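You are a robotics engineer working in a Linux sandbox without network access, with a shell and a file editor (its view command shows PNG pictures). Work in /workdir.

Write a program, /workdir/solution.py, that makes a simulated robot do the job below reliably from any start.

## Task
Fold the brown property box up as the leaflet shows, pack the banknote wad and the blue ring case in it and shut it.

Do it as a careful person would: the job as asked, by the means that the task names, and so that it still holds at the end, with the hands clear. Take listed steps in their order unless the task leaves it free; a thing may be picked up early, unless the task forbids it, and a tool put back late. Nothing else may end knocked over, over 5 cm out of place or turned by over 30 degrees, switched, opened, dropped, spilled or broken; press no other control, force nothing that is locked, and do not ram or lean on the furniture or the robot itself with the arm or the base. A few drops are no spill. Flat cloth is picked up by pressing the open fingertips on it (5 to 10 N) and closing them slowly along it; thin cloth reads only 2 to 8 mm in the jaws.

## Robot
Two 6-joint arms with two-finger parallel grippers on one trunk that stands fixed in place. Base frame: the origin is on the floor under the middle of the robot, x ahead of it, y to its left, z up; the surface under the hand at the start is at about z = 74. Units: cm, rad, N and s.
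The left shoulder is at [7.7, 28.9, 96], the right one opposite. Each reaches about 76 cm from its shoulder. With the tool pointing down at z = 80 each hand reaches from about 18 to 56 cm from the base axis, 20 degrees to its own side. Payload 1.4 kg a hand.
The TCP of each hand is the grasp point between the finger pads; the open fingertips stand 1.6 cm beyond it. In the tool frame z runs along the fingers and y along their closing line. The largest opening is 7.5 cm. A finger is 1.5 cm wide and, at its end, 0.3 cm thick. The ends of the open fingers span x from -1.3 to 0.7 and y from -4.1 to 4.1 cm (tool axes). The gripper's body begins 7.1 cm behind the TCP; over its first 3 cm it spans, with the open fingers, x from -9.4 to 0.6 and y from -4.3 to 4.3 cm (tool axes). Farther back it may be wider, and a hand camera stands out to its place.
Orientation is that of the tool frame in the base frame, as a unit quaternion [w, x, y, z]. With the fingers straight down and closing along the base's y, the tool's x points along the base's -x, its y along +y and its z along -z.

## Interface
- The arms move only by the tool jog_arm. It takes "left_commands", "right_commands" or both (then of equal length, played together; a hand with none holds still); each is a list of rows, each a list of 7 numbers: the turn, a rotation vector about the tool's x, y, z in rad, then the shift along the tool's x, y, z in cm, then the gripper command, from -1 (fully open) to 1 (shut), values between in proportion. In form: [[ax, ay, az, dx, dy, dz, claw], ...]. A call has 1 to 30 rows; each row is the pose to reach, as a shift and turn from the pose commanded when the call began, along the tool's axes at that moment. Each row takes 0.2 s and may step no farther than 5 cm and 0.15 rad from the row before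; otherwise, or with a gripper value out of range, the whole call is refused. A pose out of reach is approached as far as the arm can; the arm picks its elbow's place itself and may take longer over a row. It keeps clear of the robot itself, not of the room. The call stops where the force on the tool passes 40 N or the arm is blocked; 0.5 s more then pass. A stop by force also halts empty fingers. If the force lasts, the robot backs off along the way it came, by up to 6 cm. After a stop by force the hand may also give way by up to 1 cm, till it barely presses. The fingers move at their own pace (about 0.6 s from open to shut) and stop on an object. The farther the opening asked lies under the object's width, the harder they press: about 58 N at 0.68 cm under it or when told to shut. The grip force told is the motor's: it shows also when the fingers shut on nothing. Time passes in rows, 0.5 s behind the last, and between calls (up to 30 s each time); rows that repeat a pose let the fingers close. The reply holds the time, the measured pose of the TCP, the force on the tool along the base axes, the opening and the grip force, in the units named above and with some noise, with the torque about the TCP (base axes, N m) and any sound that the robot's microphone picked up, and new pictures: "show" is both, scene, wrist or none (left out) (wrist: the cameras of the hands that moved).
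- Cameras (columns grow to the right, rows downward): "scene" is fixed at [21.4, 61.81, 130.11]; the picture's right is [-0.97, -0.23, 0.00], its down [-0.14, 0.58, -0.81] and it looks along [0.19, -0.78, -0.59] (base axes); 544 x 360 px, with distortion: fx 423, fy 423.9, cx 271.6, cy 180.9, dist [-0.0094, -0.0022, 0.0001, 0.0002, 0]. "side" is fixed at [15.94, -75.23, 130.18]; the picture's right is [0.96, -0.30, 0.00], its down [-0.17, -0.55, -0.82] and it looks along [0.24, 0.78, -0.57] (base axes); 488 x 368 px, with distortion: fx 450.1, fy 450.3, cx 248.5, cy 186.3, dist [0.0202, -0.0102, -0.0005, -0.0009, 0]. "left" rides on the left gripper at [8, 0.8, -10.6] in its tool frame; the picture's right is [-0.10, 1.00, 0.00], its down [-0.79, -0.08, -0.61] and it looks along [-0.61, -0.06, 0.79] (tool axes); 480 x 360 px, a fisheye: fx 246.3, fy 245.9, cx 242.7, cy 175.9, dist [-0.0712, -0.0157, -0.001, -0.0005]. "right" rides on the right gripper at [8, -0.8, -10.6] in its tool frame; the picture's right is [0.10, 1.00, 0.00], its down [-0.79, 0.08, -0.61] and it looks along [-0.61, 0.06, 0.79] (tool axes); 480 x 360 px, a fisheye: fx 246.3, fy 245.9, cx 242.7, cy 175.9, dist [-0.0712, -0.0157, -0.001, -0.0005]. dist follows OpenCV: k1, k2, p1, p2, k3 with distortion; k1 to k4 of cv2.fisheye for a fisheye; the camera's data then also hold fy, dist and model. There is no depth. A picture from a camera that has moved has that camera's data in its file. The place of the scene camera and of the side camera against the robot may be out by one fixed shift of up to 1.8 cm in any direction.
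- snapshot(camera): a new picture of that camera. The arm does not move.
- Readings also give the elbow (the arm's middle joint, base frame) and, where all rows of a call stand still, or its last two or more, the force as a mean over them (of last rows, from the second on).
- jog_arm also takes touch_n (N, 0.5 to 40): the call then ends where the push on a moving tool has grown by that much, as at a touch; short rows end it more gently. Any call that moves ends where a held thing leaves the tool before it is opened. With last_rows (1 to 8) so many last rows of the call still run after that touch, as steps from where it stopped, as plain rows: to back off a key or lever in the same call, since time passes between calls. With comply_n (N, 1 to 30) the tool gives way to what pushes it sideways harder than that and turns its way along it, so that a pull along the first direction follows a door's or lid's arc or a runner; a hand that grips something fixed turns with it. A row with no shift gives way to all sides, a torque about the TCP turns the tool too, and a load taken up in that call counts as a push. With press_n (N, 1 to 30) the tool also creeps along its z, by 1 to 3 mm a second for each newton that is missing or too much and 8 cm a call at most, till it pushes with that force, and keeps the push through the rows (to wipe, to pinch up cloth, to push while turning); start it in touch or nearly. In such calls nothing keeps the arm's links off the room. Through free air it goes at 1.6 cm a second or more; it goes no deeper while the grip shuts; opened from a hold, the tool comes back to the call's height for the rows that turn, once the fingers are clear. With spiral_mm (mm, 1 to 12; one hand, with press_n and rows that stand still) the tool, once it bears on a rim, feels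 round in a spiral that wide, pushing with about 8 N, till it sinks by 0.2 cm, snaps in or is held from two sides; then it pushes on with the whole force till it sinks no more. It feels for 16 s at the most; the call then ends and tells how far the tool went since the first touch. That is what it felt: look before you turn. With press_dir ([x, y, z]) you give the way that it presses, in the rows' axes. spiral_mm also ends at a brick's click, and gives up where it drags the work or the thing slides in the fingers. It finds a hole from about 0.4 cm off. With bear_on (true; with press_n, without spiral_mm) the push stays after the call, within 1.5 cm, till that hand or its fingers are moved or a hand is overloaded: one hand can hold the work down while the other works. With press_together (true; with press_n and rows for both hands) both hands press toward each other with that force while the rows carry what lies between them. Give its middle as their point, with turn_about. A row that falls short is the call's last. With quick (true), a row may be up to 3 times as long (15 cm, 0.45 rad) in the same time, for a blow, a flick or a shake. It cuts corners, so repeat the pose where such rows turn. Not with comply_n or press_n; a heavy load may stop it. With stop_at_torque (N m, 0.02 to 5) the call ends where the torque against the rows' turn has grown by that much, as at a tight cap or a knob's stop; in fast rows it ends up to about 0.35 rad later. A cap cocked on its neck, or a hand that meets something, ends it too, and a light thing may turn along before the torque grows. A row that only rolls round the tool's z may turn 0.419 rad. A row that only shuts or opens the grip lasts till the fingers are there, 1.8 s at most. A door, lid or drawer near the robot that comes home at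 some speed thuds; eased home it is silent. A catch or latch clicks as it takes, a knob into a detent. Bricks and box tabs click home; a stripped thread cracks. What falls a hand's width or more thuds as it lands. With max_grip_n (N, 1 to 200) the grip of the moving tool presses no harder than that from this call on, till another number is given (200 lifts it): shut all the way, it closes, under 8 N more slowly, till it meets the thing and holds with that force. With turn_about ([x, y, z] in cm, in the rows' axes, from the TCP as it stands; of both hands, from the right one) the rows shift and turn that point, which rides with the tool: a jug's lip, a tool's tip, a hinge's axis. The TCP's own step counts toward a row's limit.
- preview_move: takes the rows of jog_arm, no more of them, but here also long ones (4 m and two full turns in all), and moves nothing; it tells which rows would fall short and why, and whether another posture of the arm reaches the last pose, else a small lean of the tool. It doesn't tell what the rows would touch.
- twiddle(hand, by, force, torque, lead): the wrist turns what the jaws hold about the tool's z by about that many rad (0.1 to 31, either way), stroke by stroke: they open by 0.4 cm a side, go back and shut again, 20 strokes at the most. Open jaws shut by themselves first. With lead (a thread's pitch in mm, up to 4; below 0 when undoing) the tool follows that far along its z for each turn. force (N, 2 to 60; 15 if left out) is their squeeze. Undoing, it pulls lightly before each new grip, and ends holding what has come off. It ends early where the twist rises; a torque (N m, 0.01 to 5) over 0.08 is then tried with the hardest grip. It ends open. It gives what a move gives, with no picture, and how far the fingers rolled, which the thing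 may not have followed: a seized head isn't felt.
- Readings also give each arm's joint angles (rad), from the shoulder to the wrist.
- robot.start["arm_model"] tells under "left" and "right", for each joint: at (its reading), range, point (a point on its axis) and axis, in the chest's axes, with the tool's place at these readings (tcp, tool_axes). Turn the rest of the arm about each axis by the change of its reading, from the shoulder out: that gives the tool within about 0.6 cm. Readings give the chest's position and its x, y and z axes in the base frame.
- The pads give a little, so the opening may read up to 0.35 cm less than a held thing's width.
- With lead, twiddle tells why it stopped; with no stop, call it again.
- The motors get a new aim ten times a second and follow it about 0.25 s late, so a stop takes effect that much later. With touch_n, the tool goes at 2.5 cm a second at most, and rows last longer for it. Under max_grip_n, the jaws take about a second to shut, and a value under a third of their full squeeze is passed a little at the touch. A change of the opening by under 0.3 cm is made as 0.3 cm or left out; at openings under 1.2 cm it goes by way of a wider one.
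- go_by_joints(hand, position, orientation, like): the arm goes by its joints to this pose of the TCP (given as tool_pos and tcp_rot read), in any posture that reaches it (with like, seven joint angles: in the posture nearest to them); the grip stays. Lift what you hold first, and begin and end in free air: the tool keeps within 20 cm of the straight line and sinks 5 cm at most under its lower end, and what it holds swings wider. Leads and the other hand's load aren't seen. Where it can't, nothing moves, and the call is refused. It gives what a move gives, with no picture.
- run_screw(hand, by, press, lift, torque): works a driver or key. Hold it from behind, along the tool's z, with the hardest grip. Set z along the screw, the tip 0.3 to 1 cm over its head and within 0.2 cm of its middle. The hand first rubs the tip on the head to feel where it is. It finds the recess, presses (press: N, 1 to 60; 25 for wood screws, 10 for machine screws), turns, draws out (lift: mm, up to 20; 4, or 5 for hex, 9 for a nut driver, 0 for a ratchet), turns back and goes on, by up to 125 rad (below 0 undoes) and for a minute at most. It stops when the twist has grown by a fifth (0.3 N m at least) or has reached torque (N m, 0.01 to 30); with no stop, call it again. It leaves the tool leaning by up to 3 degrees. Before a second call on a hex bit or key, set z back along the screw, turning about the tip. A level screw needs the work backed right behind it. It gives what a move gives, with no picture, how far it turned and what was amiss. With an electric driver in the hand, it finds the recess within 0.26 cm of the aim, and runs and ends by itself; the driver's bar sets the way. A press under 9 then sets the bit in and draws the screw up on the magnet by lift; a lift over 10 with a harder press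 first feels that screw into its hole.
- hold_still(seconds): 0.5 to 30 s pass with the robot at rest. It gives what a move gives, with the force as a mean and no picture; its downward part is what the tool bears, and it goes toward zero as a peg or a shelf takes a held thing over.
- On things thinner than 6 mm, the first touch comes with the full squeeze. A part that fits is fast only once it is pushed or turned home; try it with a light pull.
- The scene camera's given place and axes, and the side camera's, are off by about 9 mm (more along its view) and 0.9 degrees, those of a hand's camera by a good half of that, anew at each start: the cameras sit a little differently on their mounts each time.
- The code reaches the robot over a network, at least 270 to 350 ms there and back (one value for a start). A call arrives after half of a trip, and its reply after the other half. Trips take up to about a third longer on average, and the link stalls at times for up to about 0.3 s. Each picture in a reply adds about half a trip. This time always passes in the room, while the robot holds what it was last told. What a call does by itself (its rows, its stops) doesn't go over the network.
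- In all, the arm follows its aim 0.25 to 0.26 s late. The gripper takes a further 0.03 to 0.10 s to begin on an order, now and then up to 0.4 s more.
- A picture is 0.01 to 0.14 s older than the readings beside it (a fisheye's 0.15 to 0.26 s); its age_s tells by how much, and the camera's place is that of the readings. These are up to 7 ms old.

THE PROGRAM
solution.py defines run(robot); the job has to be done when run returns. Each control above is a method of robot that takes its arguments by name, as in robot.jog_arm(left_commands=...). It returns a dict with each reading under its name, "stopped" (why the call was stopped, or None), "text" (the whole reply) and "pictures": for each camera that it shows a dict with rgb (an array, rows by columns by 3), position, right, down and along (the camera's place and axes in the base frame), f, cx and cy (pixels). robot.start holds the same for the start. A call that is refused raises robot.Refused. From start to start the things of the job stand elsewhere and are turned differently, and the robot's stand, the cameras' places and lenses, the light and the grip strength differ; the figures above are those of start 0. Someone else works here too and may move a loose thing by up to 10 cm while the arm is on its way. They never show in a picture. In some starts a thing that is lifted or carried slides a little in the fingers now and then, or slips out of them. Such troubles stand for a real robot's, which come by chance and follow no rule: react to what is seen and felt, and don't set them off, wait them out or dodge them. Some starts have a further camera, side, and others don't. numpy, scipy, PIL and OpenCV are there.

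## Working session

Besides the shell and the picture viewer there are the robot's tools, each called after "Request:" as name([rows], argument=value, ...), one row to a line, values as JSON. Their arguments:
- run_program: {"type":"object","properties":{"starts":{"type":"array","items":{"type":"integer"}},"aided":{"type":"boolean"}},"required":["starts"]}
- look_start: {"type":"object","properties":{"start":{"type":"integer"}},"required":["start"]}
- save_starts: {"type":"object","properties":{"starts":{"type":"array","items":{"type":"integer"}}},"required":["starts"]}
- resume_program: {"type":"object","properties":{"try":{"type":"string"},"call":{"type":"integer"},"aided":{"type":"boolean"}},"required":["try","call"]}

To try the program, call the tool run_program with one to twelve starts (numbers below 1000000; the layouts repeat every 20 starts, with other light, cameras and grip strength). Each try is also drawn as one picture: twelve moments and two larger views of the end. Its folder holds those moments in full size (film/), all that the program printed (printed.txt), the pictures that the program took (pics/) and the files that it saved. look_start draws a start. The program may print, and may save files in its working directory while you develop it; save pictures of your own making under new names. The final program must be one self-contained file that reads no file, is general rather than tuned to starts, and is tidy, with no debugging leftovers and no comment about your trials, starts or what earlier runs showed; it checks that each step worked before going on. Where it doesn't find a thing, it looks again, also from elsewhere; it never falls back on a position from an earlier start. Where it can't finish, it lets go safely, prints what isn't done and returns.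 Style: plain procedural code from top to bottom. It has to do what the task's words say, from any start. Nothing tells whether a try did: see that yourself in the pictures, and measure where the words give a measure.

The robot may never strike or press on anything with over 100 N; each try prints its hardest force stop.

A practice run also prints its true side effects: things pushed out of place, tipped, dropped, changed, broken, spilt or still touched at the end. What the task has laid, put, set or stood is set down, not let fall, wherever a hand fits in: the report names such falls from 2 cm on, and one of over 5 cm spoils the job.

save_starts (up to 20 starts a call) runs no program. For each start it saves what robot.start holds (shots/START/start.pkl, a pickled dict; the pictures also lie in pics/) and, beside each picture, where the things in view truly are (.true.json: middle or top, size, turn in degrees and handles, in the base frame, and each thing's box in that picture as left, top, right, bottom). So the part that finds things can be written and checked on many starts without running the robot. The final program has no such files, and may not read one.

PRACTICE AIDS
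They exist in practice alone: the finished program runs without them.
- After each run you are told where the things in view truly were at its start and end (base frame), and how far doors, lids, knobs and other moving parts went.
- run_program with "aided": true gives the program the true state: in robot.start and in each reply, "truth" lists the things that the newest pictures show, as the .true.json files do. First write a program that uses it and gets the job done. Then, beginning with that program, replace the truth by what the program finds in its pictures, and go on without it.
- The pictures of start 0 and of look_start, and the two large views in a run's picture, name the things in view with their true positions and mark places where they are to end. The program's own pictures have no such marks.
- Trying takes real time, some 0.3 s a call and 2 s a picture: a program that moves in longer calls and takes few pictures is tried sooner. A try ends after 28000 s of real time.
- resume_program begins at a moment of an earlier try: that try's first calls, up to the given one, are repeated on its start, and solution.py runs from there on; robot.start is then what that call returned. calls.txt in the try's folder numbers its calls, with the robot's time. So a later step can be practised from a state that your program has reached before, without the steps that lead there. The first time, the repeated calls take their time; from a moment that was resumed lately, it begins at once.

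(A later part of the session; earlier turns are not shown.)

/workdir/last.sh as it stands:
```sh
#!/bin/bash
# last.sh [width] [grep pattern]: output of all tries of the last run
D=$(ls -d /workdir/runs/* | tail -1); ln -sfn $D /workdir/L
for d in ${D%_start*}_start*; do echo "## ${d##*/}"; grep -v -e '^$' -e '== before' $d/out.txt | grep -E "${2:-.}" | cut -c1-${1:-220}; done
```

Request:
run_program(starts=[2,5,15,13,7,1], aided=true)

```text
start 2: the program ran to its end; ended at 279 s after 133 calls; force stops 0; side effects: property box lid is still touched; picture: runs/069_start2/film.png
truly, at the start (base frame, cm): brown property box middle [42.1, -11.2, 74.1], turned -115.0 degrees; banknote wad middle [58.1, 13.2, 74.9], turned 170.0 degrees; brown property box inside top [42.5, -11.4, 74.2], turned -115.0 degrees; blue ring case middle [55.9, -44.2, 75.2], turned 71.0 degrees; brown property box right inner wall middle [35.2, -26.2, 74.1], turned to -0.0 degrees (shut 90.0, open 0.0); brown property box right wall top middle [36.3, -23.8, 74.1], turned to -0.0 degrees (shut 90.0, open 0.0); brown property box right outer wall middle [37.5, -21.3, 74.1], turned to -0.0 degrees (shut 90.0, open 0.0); brown property box right front ear middle [31.2, -17.7, 74.1], turned to -0.0 degrees (shut 90.0, open 0.0); brown property box right back ear middle [44.3, -23.7, 74.1], turned to 0.0 degrees (shut 90.0, open 0.0)
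truly, at the end (base frame, cm): brown property box middle [35.7, 0.8, 74.1], turned -92.0 degrees; banknote wad middle [44.7, 39.9, 74.9], turned 135.0 degrees; brown property box inside top [36.1, 0.8, 74.2], turned -92.0 degrees; blue ring case middle [55.9, -44.2, 75.2], turned 71.0 degrees; brown property box right lid wing middle [50.1, -9.3, 74.1], turned to 0.2 degrees (shut 90.0, open 0.0); brown property box lid middle [50.3, 0.3, 74.1], turned to 0.1 degrees (shut 90.0, open 0.0); brown property box back wall middle [43.1, 0.5, 74.1], turned to -0.0 degrees (shut 90.0, open 0.0); brown property box tuck flap middle [57.2, 0.0, 74.1], turned to 0.0 degrees (shut 90.0, open 0.0); brown property box right back ear middle [42.5, -9.9, 74.1], turned to 0.2 degrees (shut 90.0, open 0.0); brown property box left lid wing middle [50.8, 8.7, 75.8], turned to 66.2 degrees (shut 90.0, open 0.0); brown property box right outer wall middle [35.3, -10.2, 74.1], turned to 0.0 degrees (shut 90.0, open 0.0); brown property box left front ear middle [29.0, 11.5, 74.1], turned to 0.0 degrees (shut 90.0, open 0.0); brown property box right wall top middle [35.2, -13.0, 74.1], turned to 0.1 degrees (shut 90.0, open 0.0); brown property box left outer wall middle [36.2, 11.9, 74.1], turned to -0.0 degrees (shut 90.0, open 0.0); brown property box left back ear middle [43.3, 11.0, 74.1], turned to 0.2 degrees (shut 90.0, open 0.0); brown property box left wall top middle [36.3, 14.7, 74.1], turned to 0.1 degrees (shut 90.0, open 0.0)
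truly, parts that move: brown property box right inner wall turns from 90 (shut) to 0 (open) degrees: -0 at the start, -0 to -0 on the way, -0 at the end; brown property box right wall top turns from 90 (shut) to 0 (open) degrees: -0 at the start, -0 to 0.1 on the way, 0.1 at the end; brown property box right outer wall turns from 90 (shut) to 0 (open) degrees: -0 at the start, -0 to -0 on the way, 0 at the end; brown property box right front ear turns from 90 (shut) to 0 (open) degrees: -0 at the start, -0 to -0 on the way, 0 at the end; brown property box right back ear turns from 90 (shut) to 0 (open) degrees: 0 at the start, 0 to 0.2 on the way, 0.2 at the end; brown property box front wall turns from 90 (shut) to 0 (open) degrees: 0 at the start, 0 to 0 on the way, 0 at the end; brown property box back wall turns from 90 (shut) to 0 (open) degrees: -0 at the start, -0 to -0 on the way, -0 at the end; brown property box left front ear turns from 90 (shut) to 0 (open) degrees: -0 at the start, -0 to -0 on the way, 0 at the end

start 5: the program ran to its end; ended at 435 s after 206 calls; force stops 0; side effects: property box lid is still touched; property box right dust is still touched; property box left back ear is still touched; picture: runs/069_start5/film.png
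truly, at the start (base frame, cm): brown property box middle [26.4, 2.1, 74.1], turned -51.0 degrees; banknote wad middle [33.9, 26.9, 74.9], turned 117.0 degrees; brown property box inside top [26.7, 2.3, 74.2], turned -51.0 degrees; blue ring case middle [41.0, -33.2, 75.2], turned 86.0 degrees; brown property box right inner wall middle [36.8, -10.7, 74.1], turned to -0.0 degrees (shut 90.0, open 0.0); brown property box left lid wing middle [31.8, 18.8, 74.1], turned to 0.0 degrees (shut 90.0, open 0.0); brown property box right wall top middle [35.2, -8.6, 74.1], turned to -0.0 degrees (shut 90.0, open 0.0); brown property box tuck flap middle [43.1, 15.6, 74.1], turned to -0.0 degrees (shut 90.0, open 0.0); brown property box lid middle [37.8, 11.3, 74.1], turned to -0.0 degrees (shut 90.0, open 0.0); brown property box right front ear middle [27.4, -10.5, 74.1], turned to -0.0 degrees (shut 90.0, open 0.0); brown property box right outer wall middle [33.4, -6.5, 74.1], turned to -0.0 degrees (shut 90.0, open 0.0); brown property box left back ear middle [25.4, 14.7, 74.1], turned to 0.0 degrees (shut 90.0, open 0.0); brown property box back wall middle [32.1, 6.7, 74.1], turned to -0.0 degrees (shut 90.0, open 0.0); brown property box right back ear middle [38.6, -1.5, 74.1], turned to 0.0 degrees (shut 90.0, open 0.0); brown property box right lid wing middle [43.9, 3.9, 74.1], turned to 0.0 degrees (shut 90.0, open 0.0); brown property box front wall middle [20.8, -2.5, 74.1], turned to 0.0 degrees (shut 90.0, open 0.0)
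truly, at the end (base frame, cm): brown property box middle [30.7, 6.4, 74.1], turned -89.0 degrees; banknote wad middle [45.1, 40.1, 74.9], turned 90.0 degrees; brown property box inside top [31.1, 6.4, 74.2], turned -89.0 degrees; blue ring case middle [45.7, -38.9, 75.2], turned 91.0 degrees; brown property box right lid wing middle [37.3, -3.1, 83.8], turned to 0.8 degrees (shut 90.0, open 0.0); brown property box left back ear middle [34.1, 14.1, 76.9], turned to 106.8 degrees (shut 90.0, open 0.0); brown property box left outer wall middle [30.6, 17.5, 74.1], turned to 0.1 degrees (shut 90.0, open 0.0); brown property box left wall top middle [30.5, 20.2, 74.1], turned to 0.1 degrees (shut 90.0, open 0.0); brown property box right back ear middle [34.1, -1.9, 76.9], turned to 91.0 degrees (shut 90.0, open 0.0); brown property box left lid wing middle [37.2, 16.0, 83.8], turned to -0.7 degrees (shut 90.0, open 0.0); brown property box left inner wall middle [30.5, 22.9, 74.1], turned to -0.0 degrees (shut 90.0, open 0.0); brown property box lid middle [37.3, 6.4, 83.7], turned to 8.0 degrees (shut 90.0, open 0.0); brown property box left front ear middle [23.4, 16.7, 74.1], turned to 0.1 degrees (shut 90.0, open 0.0); brown property box back wall middle [36.1, 6.4, 76.5], turned to 75.8 degrees (shut 90.0, open 0.0); brown property box tuck flap middle [38.0, 6.4, 90.5], turned to 0.0 degrees (shut 90.0, open 0.0); brown property box right outer wall middle [30.8, -4.7, 74.1], turned to 0.2 degrees (shut 90.0, open 0.0)
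truly, parts that move: brown property box right inner wall turns from 90 (shut) to 0 (open) degrees: -0 at the start, -0 to 1.6 on the way, 0.2 at the end; brown property box left lid wing turns from 90 (shut) to 0 (open) degrees: 0 at the start, -26.3 to 40.9 on the way, -0.7 at the end; brown property box right wall top turns from 90 (shut) to 0 (open) degrees: -0 at the start, -0.3 to 2.2 on the way, -0.2 at the end; brown property box tuck flap turns from 90 (shut) to 0 (open) degrees: -0 at the start, -0 to -0 on the way, 0 at the end; brown property box lid turns from 90 (shut) to 0 (open) degrees: -0 at the start, -0.9 to 8 on the way, 8 at the end; brown property box right front ear turns from 90 (shut) to 0 (open) degrees: -0 at the start, -0 to 1.4 on the way, 1.4 at the end; brown property box right outer wall turns from 90 (shut) to 0 (open) degrees: -0 at the start, -0.1 to 2.2 on the way, 0.2 at the end; brown property box left back ear turns from 90 (shut) to 0 (open) degrees: 0 at the start, -15.7 to 106.8 on the way, 106.8 at the end

start 15: the program ran to its end; ended at 323 s after 155 calls; force stops 0; side effects: property box is still touched; picture: runs/069_start15/film.png
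truly, at the start (base frame, cm): brown property box middle [31.6, -12.9, 74.1], turned -61.0 degrees; banknote wad middle [37.9, 12.3, 74.9], turned 8.0 degrees; brown property box inside top [31.9, -12.7, 74.2], turned -61.0 degrees; blue ring case middle [36.9, -39.9, 75.2], turned 98.0 degrees; brown property box right front ear middle [30.3, -25.5, 74.1], turned to -0.0 degrees (shut 90.0, open 0.0); brown property box right inner wall middle [39.5, -27.4, 74.1], turned to -0.0 degrees (shut 90.0, open 0.0); brown property box right wall top middle [38.2, -25.1, 74.1], turned to -0.0 degrees (shut 90.0, open 0.0); brown property box right outer wall middle [36.9, -22.7, 74.1], turned to -0.0 degrees (shut 90.0, open 0.0); brown property box front wall middle [25.2, -16.4, 74.1], turned to 0.0 degrees (shut 90.0, open 0.0); brown property box right back ear middle [42.9, -18.6, 74.1], turned to 0.0 degrees (shut 90.0, open 0.0); brown property box back wall middle [38.1, -9.4, 74.1], turned to -0.0 degrees (shut 90.0, open 0.0); brown property box right lid wing middle [49.1, -14.3, 74.1], turned to 0.0 degrees (shut 90.0, open 0.0); brown property box left front ear middle [20.3, -7.2, 74.1], turned to -0.0 degrees (shut 90.0, open 0.0); brown property box left outer wall middle [26.3, -3.2, 74.1], turned to -0.0 degrees (shut 90.0, open 0.0); brown property box lid middle [44.4, -5.9, 74.1], turned to -0.0 degrees (shut 90.0, open 0.0); brown property box left lid wing middle [39.9, 2.5, 74.1], turned to 0.0 degrees (shut 90.0, open 0.0)
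truly, at the end (base frame, cm): brown property box middle [27.8, 5.9, 74.1], turned -88.0 degrees; banknote wad middle [45.6, 39.4, 74.9], turned 91.0 degrees; brown property box inside top [28.2, 5.9, 74.2], turned -88.0 degrees; blue ring case middle [36.9, -39.9, 75.2], turned 98.0 degrees; brown property box right outer wall middle [28.1, -5.2, 74.1], turned to 0.0 degrees (shut 90.0, open 0.0); brown property box right front ear middle [20.9, -4.7, 74.1], turned to 0.0 degrees (shut 90.0, open 0.0); brown property box front wall middle [20.5, 5.7, 74.1], turned to 0.0 degrees (shut 90.0, open 0.0); brown property box right wall top middle [28.2, -7.9, 74.1], turned to 0.1 degrees (shut 90.0, open 0.0); brown property box right back ear middle [35.3, -4.3, 74.1], turned to 0.3 degrees (shut 90.0, open 0.0); brown property box back wall middle [35.2, 6.1, 74.1], turned to -0.0 degrees (shut 90.0, open 0.0); brown property box right inner wall middle [28.2, -10.6, 74.1], turned to -0.0 degrees (shut 90.0, open 0.0); brown property box left outer wall middle [27.5, 17.0, 74.1], turned to -0.0 degrees (shut 90.0, open 0.0); brown property box left wall top middle [27.4, 19.7, 74.1], turned to 0.1 degrees (shut 90.0, open 0.0); brown property box right lid wing middle [42.8, -3.3, 74.1], turned to 0.2 degrees (shut 90.0, open 0.0); brown property box lid middle [42.4, 6.3, 74.1], turned to 0.0 degrees (shut 90.0, open 0.0); brown property box left back ear middle [34.7, 16.5, 74.1], turned to 0.1 degrees (shut 90.0, open 0.0)
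truly, parts that move: brown property box right front ear turns from 90 (shut) to 0 (open) degrees: -0 at the start, -0 to -0 on the way, 0 at the end; brown property box right inner wall turns from 90 (shut) to 0 (open) degrees: -0 at the start, -0 to -0 on the way, -0 at the end; brown property box right wall top turns from 90 (shut) to 0 (open) degrees: -0 at the start, -0 to 0.1 on the way, 0.1 at the end; brown property box right outer wall turns from 90 (shut) to 0 (open) degrees: -0 at the start, -0 to -0 on the way, 0 at the end; brown property box front wall turns from 90 (shut) to 0 (open) degrees: 0 at the start, 0 to 0 on the way, 0 at the end; brown property box right back ear turns from 90 (shut) to 0 (open) degrees: 0 at the start, 0 to 0.3 on the way, 0.3 at the end; brown property box back wall turns from 90 (shut) to 0 (open) degrees: -0 at the start, -0.1 to -0 on the way, -0 at the end; brown property box right lid wing turns from 90 (shut) to 0 (open) degrees: 0 at the start, 0 to 0.2 on the way, 0.2 at the end

start 13: the program ran to its end; ended at 693 s after 321 calls; force stops 0; side effects: property box is still touched; property box front is still touched; property box left side is still touched; property box left inner is still touched; picture: runs/069_start13/film.png
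truly, at the start (base frame, cm): brown property box middle [31.1, -2.1, 74.1], turned -105.0 degrees; banknote wad middle [44.8, 27.8, 74.9], turned 92.0 degrees; brown property box inside top [31.5, -2.2, 74.2], turned -105.0 degrees; blue ring case middle [43.9, -28.7, 75.2], turned 85.0 degrees; brown property box right back ear middle [35.4, -14.0, 74.1], turned to 0.0 degrees (shut 90.0, open 0.0); brown property box right lid wing middle [42.9, -15.1, 74.1], turned to 0.0 degrees (shut 90.0, open 0.0); brown property box right inner wall middle [26.9, -18.0, 74.1], turned to -0.0 degrees (shut 90.0, open 0.0); brown property box right wall top middle [27.6, -15.5, 74.1], turned to -0.0 degrees (shut 90.0, open 0.0); brown property box right outer wall middle [28.3, -12.8, 74.1], turned to -0.0 degrees (shut 90.0, open 0.0); brown property box left front ear middle [26.8, 9.8, 74.1], turned to -0.0 degrees (shut 90.0, open 0.0); brown property box left outer wall middle [33.9, 8.7, 74.1], turned to -0.0 degrees (shut 90.0, open 0.0); brown property box left wall top middle [34.6, 11.3, 74.1], turned to -0.0 degrees (shut 90.0, open 0.0); brown property box back wall middle [38.2, -3.9, 74.1], turned to -0.0 degrees (shut 90.0, open 0.0); brown property box lid middle [45.2, -5.8, 74.1], turned to -0.0 degrees (shut 90.0, open 0.0); brown property box front wall middle [24.0, -0.2, 74.1], turned to 0.0 degrees (shut 90.0, open 0.0); brown property box left inner wall middle [35.3, 13.9, 74.1], turned to -0.0 degrees (shut 90.0, open 0.0)
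truly, at the end (base frame, cm): brown property box middle [38.5, 0.9, 74.1], turned -90.0 degrees; banknote wad middle [45.6, 40.4, 74.9], turned 90.0 degrees; brown property box inside top [38.9, 0.9, 74.2], turned -90.0 degrees; blue ring case middle [45.7, -38.5, 75.2], turned 90.0 degrees; brown property box left front ear middle [35.7, 9.3, 76.5], turned to 90.0 degrees (shut 90.0, open 0.0); brown property box left outer wall middle [38.5, 9.5, 76.6], turned to 90.5 degrees (shut 90.0, open 0.0); brown property box left inner wall middle [38.5, 9.0, 76.7], turned to 100.9 degrees (shut 90.0, open 0.0); brown property box right front ear middle [35.6, -7.3, 76.5], turned to 94.3 degrees (shut 90.0, open 0.0); brown property box left wall top middle [38.5, 9.2, 79.1], turned to 79.5 degrees (shut 90.0, open 0.0); brown property box front wall middle [33.6, 0.9, 76.6], turned to 89.4 degrees (shut 90.0, open 0.0); brown property box left back ear middle [41.6, 9.2, 76.7], turned to 90.1 degrees (shut 90.0, open 0.0); brown property box right outer wall middle [38.4, -10.2, 74.1], turned to 0.9 degrees (shut 90.0, open 0.0); brown property box right back ear middle [41.5, -7.4, 76.7], turned to 92.1 degrees (shut 90.0, open 0.0); brown property box right wall top middle [38.4, -12.9, 74.2], turned to -0.2 degrees (shut 90.0, open 0.0); brown property box back wall middle [43.7, 0.9, 76.6], turned to 82.3 degrees (shut 90.0, open 0.0); brown property box left lid wing middle [44.7, 10.4, 83.9], turned to -0.8 degrees (shut 90.0, open 0.0)
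truly, parts that move: brown property box right back ear turns from 90 (shut) to 0 (open) degrees: 0 at the start, -13.6 to 170.4 on the way, 92.1 at the end; brown property box right lid wing turns from 90 (shut) to 0 (open) degrees: 0 at the start, -0.5 to 1.5 on the way, 0.2 at the end; brown property box right inner wall turns from 90 (shut) to 0 (open) degrees: -0 at the start, -0 to 1.7 on the way, 0.2 at the end; brown property box right wall top turns from 90 (shut) to 0 (open) degrees: -0 at the start, -0.2 to 2.2 on the way, -0.2 at the end; brown property box right outer wall turns from 90 (shut) to 0 (open) degrees: -0 at the start, -0 to 7.4 on the way, 0.9 at the end; brown property box left front ear turns from 90 (shut) to 0 (open) degrees: -0 at the start, -0 to 169.7 on the way, 90 at the end; brown property box left outer wall turns from 90 (shut) to 0 (open) degrees: -0 at the start, -0 to 90.6 on the way, 90.5 at the end; brown property box left wall top turns from 90 (shut) to 0 (open) degrees: -0 at the start, -0 to 87.3 on the way, 79.5 at the end

start 7: the program ran to its end; ended at 690 s after 317 calls; force stops 0; side effects: property box front is still touched; property box left side is still touched; property box left inner is still touched; picture: runs/069_start7/film.png
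truly, at the start (base frame, cm): brown property box middle [49.2, 9.6, 74.1], turned -112.0 degrees; banknote wad middle [53.9, 34.6, 74.9], turned 147.0 degrees; brown property box inside top [49.6, 9.4, 74.2], turned -112.0 degrees; blue ring case middle [56.7, -23.6, 75.2], turned 117.0 degrees; brown property box left front ear middle [46.6, 22.0, 74.1], turned to -0.0 degrees (shut 90.0, open 0.0)
truly, at the end (base frame, cm): brown property box middle [43.5, -0.9, 74.1], turned -91.0 degrees; banknote wad middle [46.1, 38.9, 74.9], turned 90.0 degrees; brown property box inside top [43.9, -0.9, 74.2], turned -91.0 degrees; blue ring case middle [45.4, -39.8, 75.2], turned 89.0 degrees; brown property box left front ear middle [40.9, 7.5, 76.5], turned to 90.0 degrees (shut 90.0, open 0.0); brown property box left outer wall middle [43.7, 7.6, 76.6], turned to 90.5 degrees (shut 90.0, open 0.0); brown property box left inner wall middle [43.7, 7.2, 76.8], turned to 110.6 degrees (shut 90.0, open 0.0); brown property box left wall top middle [43.7, 7.4, 79.2], turned to 69.6 degrees (shut 90.0, open 0.0); brown property box right front ear middle [40.6, -9.1, 76.5], turned to 93.3 degrees (shut 90.0, open 0.0); brown property box left back ear middle [46.8, 7.4, 76.7], turned to 90.1 degrees (shut 90.0, open 0.0); brown property box front wall middle [38.6, -0.8, 76.6], turned to 89.2 degrees (shut 90.0, open 0.0); brown property box right outer wall middle [43.3, -12.0, 74.1], turned to 0.9 degrees (shut 90.0, open 0.0); brown property box right back ear middle [46.5, -9.2, 76.7], turned to 91.9 degrees (shut 90.0, open 0.0); brown property box right wall top middle [43.3, -14.7, 74.2], turned to -0.2 degrees (shut 90.0, open 0.0); brown property box back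 wall middle [48.7, -1.0, 76.6], turned to 81.6 degrees (shut 90.0, open 0.0); brown property box left lid wing middle [50.1, 8.5, 83.9], turned to -3.8 degrees (shut 90.0, open 0.0)
truly, parts that move: brown property box left front ear turns from 90 (shut) to 0 (open) degrees: -0 at the start, -0 to 170.8 on the way, 90 at the end; brown property box front wall turns from 90 (shut) to 0 (open) degrees: 0 at the start, -0.3 to 89.2 on the way, 89.2 at the end; brown property box right inner wall turns from 90 (shut) to 0 (open) degrees: -0 at the start, -0 to 1.9 on the way, 0.2 at the end; brown property box right front ear turns from 90 (shut) to 0 (open) degrees: -0 at the start, -0 to 171 on the way, 93.3 at the end; brown property box right wall top turns from 90 (shut) to 0 (open) degrees: -0 at the start, -0.3 to 2.5 on the way, -0.2 at the end; brown property box left outer wall turns from 90 (shut) to 0 (open) degrees: -0 at the start, -0 to 90.6 on the way, 90.5 at the end; brown property box left wall top turns from 90 (shut) to 0 (open) degrees: -0 at the start, -0 to 77.3 on the way, 69.6 at the end; brown property box right outer wall turns from 90 (shut) to 0 (open) degrees: -0 at the start, -0.6 to 7.2 on the way, 0.9 at the end

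start 1: the program ran to its end; ended at 662 s after 311 calls; force stops 0; side effects: property box is still touched; property box front is still touched; property box left side is still touched; property box left inner is still touched; picture: runs/069_start1/film.png
truly, at the start (base frame, cm): brown property box middle [38.3, 1.5, 74.1], turned -107.0 degrees; banknote wad middle [44.1, 24.2, 74.9], turned -63.0 degrees; brown property box inside top [38.7, 1.4, 74.2], turned -107.0 degrees; blue ring case middle [49.2, -31.3, 75.2], turned 62.0 degrees; brown property box right wall top middle [34.2, -11.7, 74.1], turned to -0.0 degrees (shut 90.0, open 0.0); brown property box right inner wall middle [33.4, -14.3, 74.1], turned to -0.0 degrees (shut 90.0, open 0.0); brown property box right outer wall middle [35.0, -9.1, 74.1], turned to -0.0 degrees (shut 90.0, open 0.0); brown property box right front ear middle [28.4, -6.3, 74.1], turned to -0.0 degrees (shut 90.0, open 0.0); brown property box right back ear middle [42.1, -10.6, 74.1], turned to 0.0 degrees (shut 90.0, open 0.0); brown property box front wall middle [31.4, 3.7, 74.1], turned to 0.0 degrees (shut 90.0, open 0.0); brown property box back wall middle [45.4, -0.7, 74.1], turned to -0.0 degrees (shut 90.0, open 0.0); brown property box right lid wing middle [49.5, -12.1, 74.1], turned to 0.0 degrees (shut 90.0, open 0.0); brown property box lid middle [52.3, -2.9, 74.1], turned to -0.0 degrees (shut 90.0, open 0.0); brown property box left front ear middle [34.6, 13.6, 74.1], turned to -0.0 degrees (shut 90.0, open 0.0); brown property box left outer wall middle [41.7, 12.1, 74.1], turned to -0.0 degrees (shut 90.0, open 0.0); brown property box left back ear middle [48.3, 9.3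, 74.1], turned to 0.0 degrees (shut 90.0, open 0.0)
truly, at the end (base frame, cm): brown property box middle [37.7, 0.0, 74.1], turned -90.0 degrees; banknote wad middle [44.6, 39.5, 74.9], turned -90.0 degrees; brown property box inside top [38.1, 0.0, 74.2], turned -90.0 degrees; blue ring case middle [44.7, -39.1, 75.2], turned 90.0 degrees; brown property box left front ear middle [34.9, 8.4, 76.5], turned to 90.0 degrees (shut 90.0, open 0.0); brown property box left outer wall middle [37.7, 8.6, 76.6], turned to 90.5 degrees (shut 90.0, open 0.0); brown property box left inner wall middle [37.7, 8.1, 76.8], turned to 109.6 degrees (shut 90.0, open 0.0); brown property box right front ear middle [34.8, -8.3, 76.5], turned to 91.5 degrees (shut 90.0, open 0.0); brown property box left wall top middle [37.7, 8.3, 79.2], turned to 70.6 degrees (shut 90.0, open 0.0); brown property box front wall middle [32.8, 0.0, 76.6], turned to 89.4 degrees (shut 90.0, open 0.0); brown property box left back ear middle [40.9, 8.3, 76.7], turned to 90.1 degrees (shut 90.0, open 0.0); brown property box right outer wall middle [37.6, -11.1, 74.1], turned to 0.9 degrees (shut 90.0, open 0.0); brown property box right back ear middle [40.7, -8.3, 76.7], turned to 92.7 degrees (shut 90.0, open 0.0); brown property box right wall top middle [37.5, -13.8, 74.2], turned to -0.2 degrees (shut 90.0, open 0.0); brown property box back wall middle [42.9, 0.0, 76.6], turned to 81.7 degrees (shut 90.0, open 0.0); brown property box left lid wing middle [44.0, 9.5, 83.9], turned to 1.8 degrees (shut 90.0, open 0.0)
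truly, parts that move: brown property box right wall top turns from 90 (shut) to 0 (open) degrees: -0 at the start, -0.3 to 1.9 on the way, -0.2 at the end; brown property box right inner wall turns from 90 (shut) to 0 (open) degrees: -0 at the start, -0 to 1.7 on the way, 0.2 at the end; brown property box right outer wall turns from 90 (shut) to 0 (open) degrees: -0 at the start, -0.1 to 7.7 on the way, 0.9 at the end; brown property box right front ear turns from 90 (shut) to 0 (open) degrees: -0 at the start, -0 to 168.5 on the way, 91.5 at the end; brown property box right back ear turns from 90 (shut) to 0 (open) degrees: 0 at the start, -12.8 to 170.2 on the way, 92.7 at the end; brown property box front wall turns from 90 (shut) to 0 (open) degrees: 0 at the start, 0 to 89.6 on the way, 89.4 at the end; brown property box back wall turns from 90 (shut) to 0 (open) degrees: -0 at the start, -0 to 148 on the way, 81.7 at the end; brown property box right lid wing turns from 90 (shut) to 0 (open) degrees: 0 at the start, -0.2 to 1.4 on the way, 0.3 at the end
```

```bash
cd /workdir; ./last.sh 170 | grep -v -e '\] f ' -e lags -e item -e calibrate -e '\] blank' -e 'after find' -e 'after park' -e 'after study' -e places
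```

```text
## 069_start1
[29] grip  | l tip [-1.45 23.37  0.36] err [-0.13 -0.07 -0.24] gap 5.16
[42] grip  | r tip [ 19.97 -28.3    0.53] err [-0.13 -0.07 -0.07] gap 4.55
[67] after drag 
[105] see q0.89  err [ 0.13 -0.04  0.23] 
[119] pry [-0.18 -0.02  0.15] 37 
[125] see q0.93 LW=25~2 err [ 0.16 -0.01  0.4 ] 
[131] pinched back=1.1 LW=28.2 lid=-1.2 | l tip [15.33 10.04  1.34] err [-0.28 -0.29  0.02] gap 0.11
[132] up box [35.5, 0.6, 74.1] y1 t0 back=57.1 lid=2.6 | l tip [ 8.88 10.48  9.32] err [ 0.01  0.15 -0.87] gap 0.1
[138] see q0.87 back=24~1 LW=26~2 err [0.21 0.06 0.43] 
[138] after lid box [35.5, 0.5, 74.1] y0 t0 back=23.2 lid=-0.4
[145] press box [35.5, 0.6, 74.1] y0 t0 back=148 LBE=-12.8 LW=24 RBE=-12.8 | l tip [1.19 6.17 2.51] err [ 0.47 -0.33  1.78] gap 0.0
[152] see q0.90 back=81~1 LW=28~2 err [ 0.15 -0.06  0.46] 
[152] after back back=79 RBE=-3.2 RFE=1.4
[155] turned box [35.5, 0.6, 74.2] y0 t1 back=86.4 LBE=-3.2 LW=-26.3 lid=3.5 RO=0.9
[161] see q0.86 back=82~1 LW=3~3 err [ 0.18 -0.08  0.37] 
[161] after flatten box [35.5, 0.6, 74.1] y0 t0 back=79.6 LW=-1.7 RO=-0.1
[163] pinched back=81.6 LW=-0.2 lid=-0.6 | l tip [6.21 6.97 8.81] err [-0.01 -0.03 -0.08] gap 0.12
[171] see q0.93 back=83~1 err [ 0.33  0.1  -0.14] 
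[181] swept  | r tip [ 4.31 -5.14  1.98] err [-0.07 -0.02 -0.13] gap 0.0
[187] see q0.91 RBE=93~1 err [0.22 0.05 0.07] 
[187] after bear lid=6.9 RBE=92.8
[189] pinched lid=6 | r tip [ 6.37 -7.05  8.83] err [ 0.24 -0.05 -0.08] gap 0.13
[197] see q0.90 back=81~1 err [ 0.24 -0.09  0.49] 
[207] swept  | l tip [4.27 5.16 1.91] err [-0.26 -0.02 -0.24] gap 0.0
[213] see q0.91 LBE=90~1 err [ 0.24 -0.01  0.24] 
[213] after bear2 back=75.7 LBE=90.1 lid=8.4
[224] see q0.91 floor=69~0 back=69~1 err [0.1  0.17 0.06] 
[227] pinched box [38.6, 0.2, 78.6] y0 t69 back=69.1 lid=0.1 | l tip [ 0.58  4.   11.28] err [-0.05 -0.   -0.08] gap 0.14
[228] bent box [37.2, 0.3, 77.6] y0 t46 back=68.2 front=44.3 LO=1.2 RO=1.2 | l tip [-1.54  4.06  9.41] err [-0.21  0.06 -0.48] gap 0.14
[229] down box [37.4, 0.1, 74.1] y0 t0 front=80.1 | l tip [-5.26  3.94  2.43] err [ 0.01 -0.06 -0.01] gap 0.14
[234] see q0.91 front=78~1 back=69~1 err [ 0.36  0.02 -0.12] 
[234] after front 
[240] see q0.91 front=80~1 back=70~1 err [ 0.37 -0.01  0.26] 
[250] swept  | r tip [-4.3  -5.02  1.66] err [ 0.41 -0.05 -0.04] gap 0.0
[256] see q0.90 RFE=93~1 err [ 0.32 -0.04  0.  ] 
[256] after ear RFE=91.6
[258] pinched  | r tip [-5.22 -4.2   2.25] err [ 0.03 -0.2  -0.19] gap 0.14
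[265] see q0.93 front=79~1 back=69~1 err [0.2  0.05 0.32] 
[276] swept  | l tip [-4.23  5.14  1.71] err [0.37 0.03 0.02] gap 0.0
[282] see q0.93 LFE=93~1 err [0.16 0.02 0.28] 
[282] after ear2 LFE=91.7
[288] see q0.94 front=89~1 back=69~1 err [ 0.13 -0.03  0.45] 
[290] nudged box [37.7, 0.2, 74.1] y0 t0 back=92.2 front=88.8 LW=1.8 | l tip [5.51 6.58 3.83] err [ 0.21  0.08 -0.17] gap 0.0
[291] left back=79.6
[296] up box [37.7, -0.1, 74.1] y-1 t0 LI=5.4 LO=89.7 LT=6.1 | l tip [-1.62  9.34  5.28] err [-0.12  0.04 -0.17] gap 5.47
[303] rolled  | l tip [-1.47  7.77  2.05] err [ 0.43 -0.21  0.34] gap 2.26
[307] in LI=108 LT=71.7 | l tip [-1.32  8.16  1.29] err [ 0.18 -0.44  0.19] gap 0.9
[309] in LI=109 LT=70.8 | l tip [-1.95  8.3   0.44] err [-0.45 -0.3  -0.66] gap 0.94
[311] in box [37.7, 0.0, 74.1] y0 t0 LI=110 LT=70.6 | l tip [-2.05  8.37  0.3 ] err [-0.55 -0.23 -0.8 ] gap 0.92
seat_tab:1602 < roll_side:1625 < <lambda>:1747 Failed('the left wall did not click home')
[311] cpu 44.71
## 069_start13
[29] grip  | l tip [ 5.64 32.36  0.58] err [-0.03  0.02 -0.02] gap 5.15
[42] grip  | r tip [ 18.95 -22.84   0.56] err [-0.04 -0.2  -0.04] gap 4.55
[71] after drag 
[109] see q0.84  err [0.13 0.01 0.22] 
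[123] pry [-0.13 -0.11  0.09] 32 
[129] see q0.84 LW=14~1 err [0.13 0.04 0.38] 
[135] pinched back=1 LW=28.1 lid=-1.5 | l tip [15.6  10.34  1.46] err [-0.    0.01  0.13] gap 0.1
[136] up box [32.4, 7.2, 74.1] y1 t0 back=57 lid=3 | l tip [ 8.96 10.52  9.62] err [ 0.1   0.19 -0.57] gap 0.1
[142] see q0.88 back=24~1 LW=17~2 err [ 0.15 -0.    0.27] 
[142] after lid back=23.4 lid=-0.4
[149] press back=148 LBE=-13.6 LW=14.3 RBE=-13.6 | l tip [1.25 6.08 2.46] err [ 0.53 -0.42  1.73] gap 0.0
[156] see q0.89 back=80~1 LW=21~2 err [ 0.15  0.   -0.05] LW+7
[156] after back back=79.6 LBE=-4.1 RBE=-4.1 RFE=1.4
[159] turned back=86 LW=-26.2 lid=4
[165] see q0.86 back=81~1 LW=1~3 err [ 0.13  0.02 -0.13] 
[165] after flatten back=79.6 LW=-4.4 lid=1
[167] pinched back=80.5 LW=0.4 | l tip [6.35 7.06 8.9 ] err [0.06 0.06 0.02] gap 0.13
[175] see q0.87 back=82~1 err [0.2  0.16 0.17] lid-7
[185] swept  | r tip [ 4.43 -5.02  2.  ] err [-0.08  0.06 -0.13] gap 0.0
[191] see q0.86 RBE=92~2 err [0.09 0.23 0.1 ] lid-8
[191] after bear box [35.9, 1.1, 74.1] y0 t0 back=74.7 lid=8.7 RBE=92.3
[193] pinched box [35.9, 1.1, 74.1] y1 t0 lid=7.3 RW=1.5 | r tip [ 6.69 -7.06  8.85] err [ 0.37 -0.06 -0.03] gap 0.13
[201] see q0.89 back=79~1 err [0.26 0.   0.3 ] lid-7
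[211] swept  | l tip [4.28 5.05 1.99] err [-0.18 -0.01 -0.19] gap 0.0
[217] see q0.91 LBE=91~1 err [0.24 0.04 0.28] lid-9
[217] after bear2 box [35.9, 0.9, 74.1] y0 t0 back=73.3 LBE=89.9 lid=11.2
[224] see q0.90 back=78~1 err [0.2  0.1  0.41] lid-6
[235] see q0.89 floor=70~0 back=70~1 err [ 0.05  0.27 -0.28] 
[238] pinched box [36.0, 6.6, 78.7] y-1 t70 back=69.9 lid=0.3 | l tip [ 0.67  3.91 11.29] err [-0.03 -0.09 -0.1 ] gap 0.16
[239] bent box [34.3, 6.7, 77.7] y-1 t47 back=68.7 front=43 LO=1.1 RO=1.7 | l tip [-1.66  4.05  9.53] err [-0.33  0.05 -0.36] gap 0.16
[240] down box [38.3, 0.9, 74.1] y0 t0 front=79.8 | l tip [-5.34  3.76  2.43] err [-0.06 -0.24 -0.01] gap 0.16
[245] see q0.92 front=76~1 back=70~1 err [ 0.24 -0.01  0.2 ] 
[245] after front 
[251] see q0.89 front=82~1 back=70~1 err [-0.09  0.1   0.01] 
[261] swept  | r tip [-4.04 -5.11  1.59] err [ 0.71 -0.1  -0.03] gap 0.0
[267] see q0.88 RFE=95~1 err [-0.01  0.09  0.08] 
[267] after ear RFE=94.5
[269] pinched  | r tip [-5.09 -4.01  2.44] err [ 0.12 -0.01 -0.01] gap 0.16
[276] see q0.91 front=78~1 back=70~1 err [0.11 0.04 0.64] 
[286] swept  | l tip [-4.25  5.1   1.64] err [ 0.37  0.06 -0.06] gap 0.0
[292] see q0.92 LFE=93~1 err [0.17 0.06 0.52] 
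[292] after ear2 LFE=92.1
[298] see q0.94 front=89~1 back=70~1 err [0.13 0.04 0.33] 
[300] nudged box [38.5, 1.0, 74.1] y0 t0 back=92.2 front=88.9 | l tip [5.6  6.66 3.86] err [ 0.3   0.16 -0.14] gap 0.0
[301] left back=80.1
[306] up box [38.5, 0.8, 74.1] y-1 t0 LI=5.5 LO=89.1 LT=6.2 | l tip [-1.47  9.4   5.42] err [ 0.03  0.1  -0.03] gap 5.41
[313] rolled  | l tip [-1.54  7.43  2.1 ] err [ 0.47 -0.41  0.43] gap 2.21
[317] in LI=100 LT=80.5 | l tip [-1.4   8.11  1.17] err [ 0.1  -0.49  0.07] gap 0.91
[319] in box [38.5, 0.9, 74.1] y0 t0 LI=100 LT=80.2 | l tip [-2.13  8.31  0.37] err [-0.63 -0.29 -0.73] gap 0.94
[321] in LI=101 LT=79.5 | l tip [-2.22  8.35  0.24] err [-0.72 -0.25 -0.86] gap 0.91
seat_tab:1602 < roll_side:1625 < <lambda>:1747 Failed('the left wall did not click home')
[321] cpu 45.26
## 069_start15
[29] grip  | l tip [17.34 19.52  0.47] err [-0.19  0.1  -0.13] gap 5.15
[53] after drag 
[91] see q0.92  err [0.12 0.06 0.13] 
[100] pry [-0.17  0.09  0.07] 12 
[110] pry [-0.21  0.25  0.11] 12 
[122] pry [-0.23  0.05  0.06] 18 
[136] pry [-0.2   0.29  0.06] 27 
[142] see q0.88 LW=53~1 err [0.11 0.08 0.28] 
[148] pinched LW=52.9 | l tip [15.69 10.27  1.35] err [ 0.08 -0.06  0.02] gap 0.0
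[149] up  | l tip [ 8.7  10.24 10.08] err [-0.17 -0.09 -0.11] gap 0.0
[155] see q0.94 back=0~1 LW=52~1 err [0.16 0.06 0.37] 
expect:1181 < lift_lid:1434 < <lambda>:1744 Failed('the back crease stands at 0 degrees')
[155] cpu 23.64
## 069_start2
[25] grip  | l tip [ 4.23 28.99  0.51] err [ 0.02  0.12 -0.09] gap 6.55
[53] after drag 
[91] see q0.89  err [ 0.03 -0.04  0.29] 
[100] pry [-0.17 -0.06  0.01] 12 
[113] pry [-0.05  0.22  0.07] 22 
[120] pry [ 0.03 -3.93  0.44] 0 
[127] pry [-0.03 -3.79  0.1 ] 0 
[133] see q1.00 LW=49~3 err [-0.02  0.04  0.55] LW-18 OVERRULED
expect:1181 < pry_wing:1411 < lift_lid:1425 < <lambda>:1744 Failed('the left wing crease stands at 66 degrees')
[133] cpu 21.46
## 069_start5
[29] grip  | l tip [21.24 14.67  0.45] err [-0.1   0.16 -0.15] gap 5.14
[42] grip  | r tip [-11.07 -36.34   0.45] err [ 0.04  0.09 -0.15] gap 4.56
[70] after drag 
[108] see q0.91  err [ 0.14 -0.02  0.29] 
[122] pry [-0.12  0.03  0.08] 37 
[128] see q0.91 LW=17~1 err [0.16 0.   0.55] 
[134] pinched box [29.5, 6.4, 74.1] y2 t0 LW=28 | l tip [15.71 10.27  1.48] err [ 0.11 -0.05  0.16] gap 0.11
[135] up box [29.4, 6.5, 74.1] y2 t0 back=57.2 LW=28.9 lid=3.8 | l tip [ 8.91 10.35  9.7 ] err [ 0.04  0.02 -0.49] gap 0.11
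[141] see q0.92 back=24~1 LW=20~1 err [0.25 0.15 0.43] 
[141] after lid back=23.5 lid=-0.9
[148] press back=149 LBE=-15.7 LW=18.4 lid=0.4 RBE=-15.7 | l tip [1.19 6.1  2.5 ] err [ 0.47 -0.4   1.77] gap 0.0
[155] see q0.90 back=80~1 LW=21~2 err [0.13 0.05 0.43] 
[155] after back box [29.5, 6.5, 74.1] y2 t0 back=79.6 LBE=-5.3 RBE=-5.3 RFE=1.4
[158] turned back=85.4 LW=-26.3 lid=4.4
[164] see q0.90 back=80~1 LW=-0~2 err [0.12 0.05 0.31] 
[164] after flatten back=79.6 LW=-3.7 lid=1
[166] pinched back=80.6 LW=-0 lid=0.1 | l tip [6.3  7.02 8.8 ] err [-0.08  0.02 -0.07] gap 0.13
[174] see q0.93 back=82~1 err [ 0.26  0.2  -0.27] 
[184] swept  | r tip [ 4.26 -5.33  1.91] err [-0.14 -0.11 -0.35] gap 0.0
[190] see q0.91 RBE=90~1 err [ 0.22  0.23 -0.05] 
[190] after bear box [30.9, 6.5, 74.1] y0 t0 RBE=91
[192] pinched box [30.8, 6.5, 74.1] y0 t0 RW=1.2 | r tip [ 6.24 -7.04  8.75] err [ 0.15 -0.04 -0.17] gap 0.15
[200] see q0.94 back=81~1 err [0.3  0.05 0.34] 
[206] >> ["left hand out of reach, approached as far as the arm can: row 3 (row 3: the arm would meet the robot's body; short by 0.4 cm and 0.07 rad)"]
play:318 < go:342 < follow:1133 < fold_ear:1571 < <lambda>:1745 Failed('a move was cut short')
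[206] cpu 30.31
## 069_start7
[25] grip  | l tip [-5.57 25.    0.58] err [-0.    0.03 -0.02] gap 5.15
[38] grip  | r tip [ 18.97 -27.93   0.33] err [-0.05  0.04 -0.27] gap 4.56
[62] after drag 
[100] see q0.95  err [-0.1  -0.03  0.06] 
[111] pry [-0.5  -0.36  0.05] 18 
[126] pry [-0.11 -0.18 -0.04] 37 
[132] see q0.93 LW=15~2 err [-0.07 -0.06  0.71] 
[138] pinched box [40.3, -0.3, 74.1] y-1 t0 LW=27.4 tuck=0.9 | l tip [15.71 10.14  1.45] err [ 0.1  -0.19  0.13] gap 0.1
[139] up back=54.2 LW=29.3 lid=5 | l tip [ 8.99 10.64  9.26] err [ 0.12  0.31 -0.92] gap 0.1
[145] see q0.93 back=24~1 LW=16~2 err [ 0.05 -0.01  0.48] 
[145] after lid box [40.4, -0.3, 74.1] y-1 t0 back=22 lid=0.8
[152] press box [40.4, -0.2, 74.1] y-1 t0 back=146 LBE=-9.5 LW=13.7 RBE=-9.6 | l tip [1.69 6.37 2.31] err [ 0.97 -0.13  1.58] gap 0.0
[159] see q0.91 back=81~1 LW=16~2 err [-0.07 -0.05  0.33] 
[159] after back back=79 LBE=-1.2 RBE=-1.2 RFE=1.4
[162] turned box [40.4, -0.2, 74.3] y-1 t0 back=87.1 LW=-26.7 lid=2.2
[168] see q0.90 back=81~1 LW=-5~2 err [-0.06 -0.01  0.39] 
[168] after flatten box [40.4, -0.2, 74.1] y-1 t0 back=79 LW=-6.7 lid=1.4
[170] pinched back=82.5 LW=0.7 lid=-1 | l tip [6.2  6.99 8.75] err [-0.03 -0.01 -0.15] gap 0.14
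[178] see q0.92 back=82~1 err [ 0.08  0.06 -0.11] 
[188] swept  | r tip [ 4.29 -4.99  1.89] err [-0.22  0.24 -0.2 ] gap 0.0
[194] see q0.91 RBE=93~1 err [0.03 0.04 0.53] 
[194] after bear RBE=92.1
[196] pinched box [40.2, -0.4, 74.1] y0 t0 back=80.8 lid=3.1 RW=1.1 | r tip [ 6.17 -6.9   8.91] err [ 0.18  0.1  -0.02] gap 0.14
[204] see q0.92 back=81~1 err [0.04 0.02 0.33] 
[214] swept  | l tip [4.39 5.17 1.99] err [-0.13 -0.02 -0.31] gap 0.0
[220] see q0.93 LBE=92~2 err [ 0.06 -0.01  0.44] 
[220] after bear2 LBE=91.7
[231] see q1.00 floor=88~0 back=89~1 err [-0.23 -0.26  0.4 ] floor+19 back+19 OVERRULED
[234] pinched box [43.7, -0.6, 78.7] y0 t70 back=70.1 lid=0.5 | l tip [ 0.65  3.93 11.24] err [ 0.06 -0.07 -0.1 ] gap 0.14
[235] bent box [42.3, -0.3, 77.6] y0 t45 back=68.4 front=45.2 RO=2.2 | l tip [-1.64  4.09  9.29] err [-0.31  0.09 -0.6 ] gap 0.15
[236] down box [43.3, -0.8, 74.1] y-1 t0 front=79.8 LO=0.9 RO=0.9 | l tip [-5.23  3.49  2.33] err [ 0.05 -0.51 -0.1 ] gap 0.14
[241] see q0.92 front=79~1 back=70~1 err [-0.1  -0.04  0.08] 
[241] after front 
[247] see q0.93 front=79~1 back=70~1 err [ 0.01 -0.1   0.1 ] 
[257] swept  | r tip [-4.3  -5.01  1.64] err [ 0.37 -0.03 -0.05] gap 0.0
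[263] see q0.93 RFE=94~1 err [ 0.03 -0.07 -0.15] 
[263] after ear box [43.2, -0.7, 74.1] y-1 t0 RFE=93.5
[265] pinched  | r tip [-5.32 -3.95  2.41] err [-0.01  0.05 -0.02] gap 0.15
[272] see q0.93 front=79~1 back=69~1 err [ 0.09 -0.07  0.36] 
[282] swept  | l tip [-4.41  5.04  1.72] err [ 0.44  0.16 -0.14] gap 0.0
[288] see q0.92 LFE=94~1 err [0.12 0.01 0.25] 
[288] after ear2 LFE=92.3
[294] see q0.92 front=88~1 back=69~1 err [ 0.08 -0.03  0.2 ] 
[296] nudged box [43.4, -0.5, 74.1] y-1 t0 back=91.9 front=88.8 | l tip [5.54 6.67 3.82] err [ 0.24  0.17 -0.18] gap 0.0
[297] left back=79.5
[302] up box [43.5, -1.0, 74.1] y-1 t0 LI=5.5 LO=86.6 LT=6.4 | l tip [-1.27  9.51  5.42] err [ 0.23  0.21 -0.03] gap 5.25
[309] rolled  | l tip [-1.46  7.18  2.27] err [ 0.86 -0.93  0.7 ] gap 2.24
[313] in LI=112 LT=68.4 | l tip [-1.27  7.94  1.15] err [ 0.23 -0.66  0.05] gap 0.85
[315] in box [43.5, -0.9, 74.1] y-1 t0 back=81.5 LI=111 LT=69.5 | l tip [-1.34  7.9   0.84] err [ 0.16 -0.7  -0.26] gap 0.87
[317] in LI=111 LT=69.6 | l tip [-1.55  8.02  0.48] err [-0.05 -0.58 -0.62] gap 0.88
seat_tab:1602 < roll_side:1625 < <lambda>:1747 Failed('the left wall did not click home')
[317] cpu 48.0
```

```bash
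cd /workdir && grep -l click runs/*/out.txt | head -20; for r in 049 050 051 052; do for d in runs/${r}_*; do echo "# $d"; grep -B7 -A2 -h -m2 'heard' $d/out.txt | cut -c1-190; done; done; sed -n '/\[306\] up/,$p' runs/069_start13/out.txt | cut -c1-190
```

```text
runs/050_start13/out.txt
runs/051_start13/out.txt
runs/069_start1/out.txt
runs/069_start13/out.txt
runs/069_start7/out.txt
# runs/049_start13
# runs/050_start13
[243] low 0.5 [ 0.3  0.7 -0.7] [-0.13, -0.02, -0.08] box [37.2, 0.4, 74.1] y-1 t0 back=85.9 front=89.2 LBE=89.4 LFE=92.6 LI=53.4 LO=89.9 LT=101 RBE=95.8 RFE=96.8 RO=0.9 | l tip [-1.26  7.29 
[244] shut 28.9 [ 0.2 -0.8 -2.1] [-0.91, -0.12, -0.12] box [37.3, 0.3, 74.1] y-1 t0 back=84 LFE=90 LI=102 LT=78.5 | l tip [-1.23  8.14  1.32] err [0.27 0.24 0.22] gap 0.88
[245] -2 9.6 [ 0.5 -0.6 -2.3] [-0.16, -0.03, 0.01] LI=107 LT=72.9 | l tip [-1.24  7.82  1.36] err [ 0.26 -0.08  0.26] gap 0.62
[246] 3 10.6 [ 0.4 -0.7 -2.5] [0.23, 0.0, 0.0]  | l tip [-1.18  7.89  1.39] err [ 0.32 -0.21  0.29] gap 0.65
[247] 6 11.4 [ 0.6 -0.8 -2.6] [0.43, -0.03, -0.03] box [37.3, 0.4, 74.1] y-1 t0 LT=70.9 | l tip [-1.2   7.87  1.38] err [ 0.3  -0.33  0.28] gap 0.81
[248] 0 5.2 [-0.3  0.4 -0.1] [-0.01, -0.02, -0.09] LI=104 LT=76.3 | l tip [-1.23  8.03  1.28] err [ 0.27 -0.32  0.18] gap 0.65
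[249] -4 6.1 [ 0.   0.6 -6.1] [-0.07, -0.03, -0.11] LI=99.3 LT=81.2 | l tip [-1.22  7.95  1.26] err [ 0.28 -0.55  0.16] gap 0.65
[250] >> ['heard: click']
[250] -8 9.6 [  0.4   0.5 -10.3] [-0.35, 0.0, -0.05] LI=93.2 LT=87.3 | l tip [-1.29  8.01  1.21] err [ 0.21 -0.59  0.11] gap 0.83
[251] -12 7.9 [-0.1  0.6 -8.3] [-0.33, 0.13, -0.07]  | l tip [-1.28  8.11  1.21] err [ 0.22 -0.59  0.11] gap 1.07
# runs/051_start13
[242] == before seat
[244] shut 28.9 box [37.3, 0.3, 74.1] y-1 t0 back=84 front=89.2 LFE=90 LI=102 LO=90.5 LT=78.5 RBE=95.8 RFE=96.8 RO=0.9 | l tip [-1.23  8.14  1.32] err [0.27 0.24 0.22] gap 0.88
[245] out 10.9 box [37.3, 0.4, 74.1] y-1 t0 LI=110 LT=70 | l tip [-1.2   7.85  1.43] err [ 0.3  -0.25  0.33] gap 0.65
[246] in 11.2 LI=95.1 LT=85.4 | l tip [-1.17  8.04  1.26] err [ 0.33 -0.56  0.16] gap 0.91
[247] >> ['heard: click']
[247] out 6.6 back=87 LI=92.9 LO=89.5 LT=87.6 | l tip [-1.4   7.98  0.84] err [ 0.1  -0.12 -0.26] gap 0.68
[248] in 11.7 box [37.2, 0.4, 74.1] y0 t0 LO=90.5 | l tip [-1.48  8.11  0.82] err [ 0.02 -0.49 -0.28] gap 0.88
--
[272] f [-1.5  -7.05  3.3 ] err [0.45 0.28 0.23] g3.43/0.1 F[-0.8  1.6 -3.1] RO=90.6 RT=101 RW=-1
[273] f [-1.5 -7.3  2.7] err [0.26 0.25 0.22] g2.83/0.3 F[-0.8  1.2 -3.6] RFE=95.2 RI=29.3 RT=102
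[274] f [-1.5  -7.6   2.15] err [-0.15  0.23 -0.13] g2.26/0.4 F[-0.6  0.7 -3. ] RBE=93.2 RFE=93.5 RI=50.3
[274] after roll2 
[274] == before seat2
[276] shut 48.9 RBE=89.9 RFE=89.9 RI=110 RT=70.5 | r tip [-1.41 -8.27  1.36] err [ 0.09 -0.37  0.26] gap 0.83
[277] out 9.3 RI=99 RO=89.5 RT=81.4 | r tip [-1.47 -8.13  1.17] err [ 0.03 -0.03  0.07] gap 0.65
[278] >> ['heard: click']
[278] in 8.4 RI=92.8 RO=90.5 RT=87.8 | r tip [-1.39 -8.26  1.24] err [0.11 0.34 0.14] gap 0.91
[283] see back=89.2 RI=97.4 RO=89.5 RT=81.7
# runs/052_start13
[306] up box [38.5, 0.8, 74.1] y-1 t0 LI=5.5 LO=89.1 LT=6.2 | l tip [-1.47  9.4   5.42] err [ 0.03  0.1  -0.03] gap 5.41
[307] f [-1.5  8.   5.4] err [ 0.   0.3 -0.2] g5.41 F[ 0. -3. -1.] LBE=90.8 LI=12.6 LO=90.6 LT=17.3
[308] f [-1.5  7.3  5. ] err [0.1 0.  0.1] g5.1 F[ 0. -2. -1.] LT=40.6
[309] f [-1.5  7.   4.5] err [ 0.1 -0.1  0.2] g4.71 F[ 0. -2. -2.] LT=59
[310] f [-1.5  7.   3.9] err [ 0.1 -0.2  0.4] g3.9 F[ 1. -2. -3.] LI=27.7 LT=65.5
[311] f [-1.5  7.   3.3] err [ 0.2 -0.3  0.2] g3.46 F[ 0. -1. -2.] back=81.3 LBE=91.7 LI=37.9 LT=76.1
[312] f [-1.5  7.3  2.7] err [ 0.2 -0.2  0.1] g2.7 F[-0. -0. -2.] LI=54.2 LT=82.6
[313] f [-1.5  7.6  2.2] err [-0.  -0.2 -0. ] g2.21 F[ 0. -0. -2.] back=82.4 LBE=89.1 LI=67.8 LO=88.6 LT=84.7
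[313] rolled  | l tip [-1.54  7.43  2.1 ] err [ 0.47 -0.41  0.43] gap 2.21
[315] f shut LBE=90.1 LFE=90 LI=110 LO=90.5 LT=70.6 | l tip [-1.45  8.32  1.29] err [0.05 0.42 0.19] gap 0.91
[316] f out LI=111 LT=69.5 | l tip [-1.47  8.13  1.18] err [0.03 0.03 0.08] gap 0.65
[317] in LI=100 LT=80.5 | l tip [-1.4   8.11  1.17] err [ 0.1  -0.49  0.07] gap 0.91
[318] f out LI=106 LT=74.8 | l tip [-2.02  8.14  0.39] err [-0.52  0.04 -0.71] gap 0.65
[319] in box [38.5, 0.9, 74.1] y0 t0 LI=100 LT=80.2 | l tip [-2.13  8.31  0.37] err [-0.63 -0.29 -0.73] gap 0.94
[320] f out LI=106 LT=74.6 | l tip [-2.06  8.21  0.35] err [-0.56  0.11 -0.75] gap 0.65
[321] in LI=101 LT=79.5 | l tip [-2.22  8.35  0.24] err [-0.72 -0.25 -0.86] gap 0.91
seat_tab:1602 < roll_side:1625 < <lambda>:1747 Failed('the left wall did not click home')
[321] cpu 45.26
```

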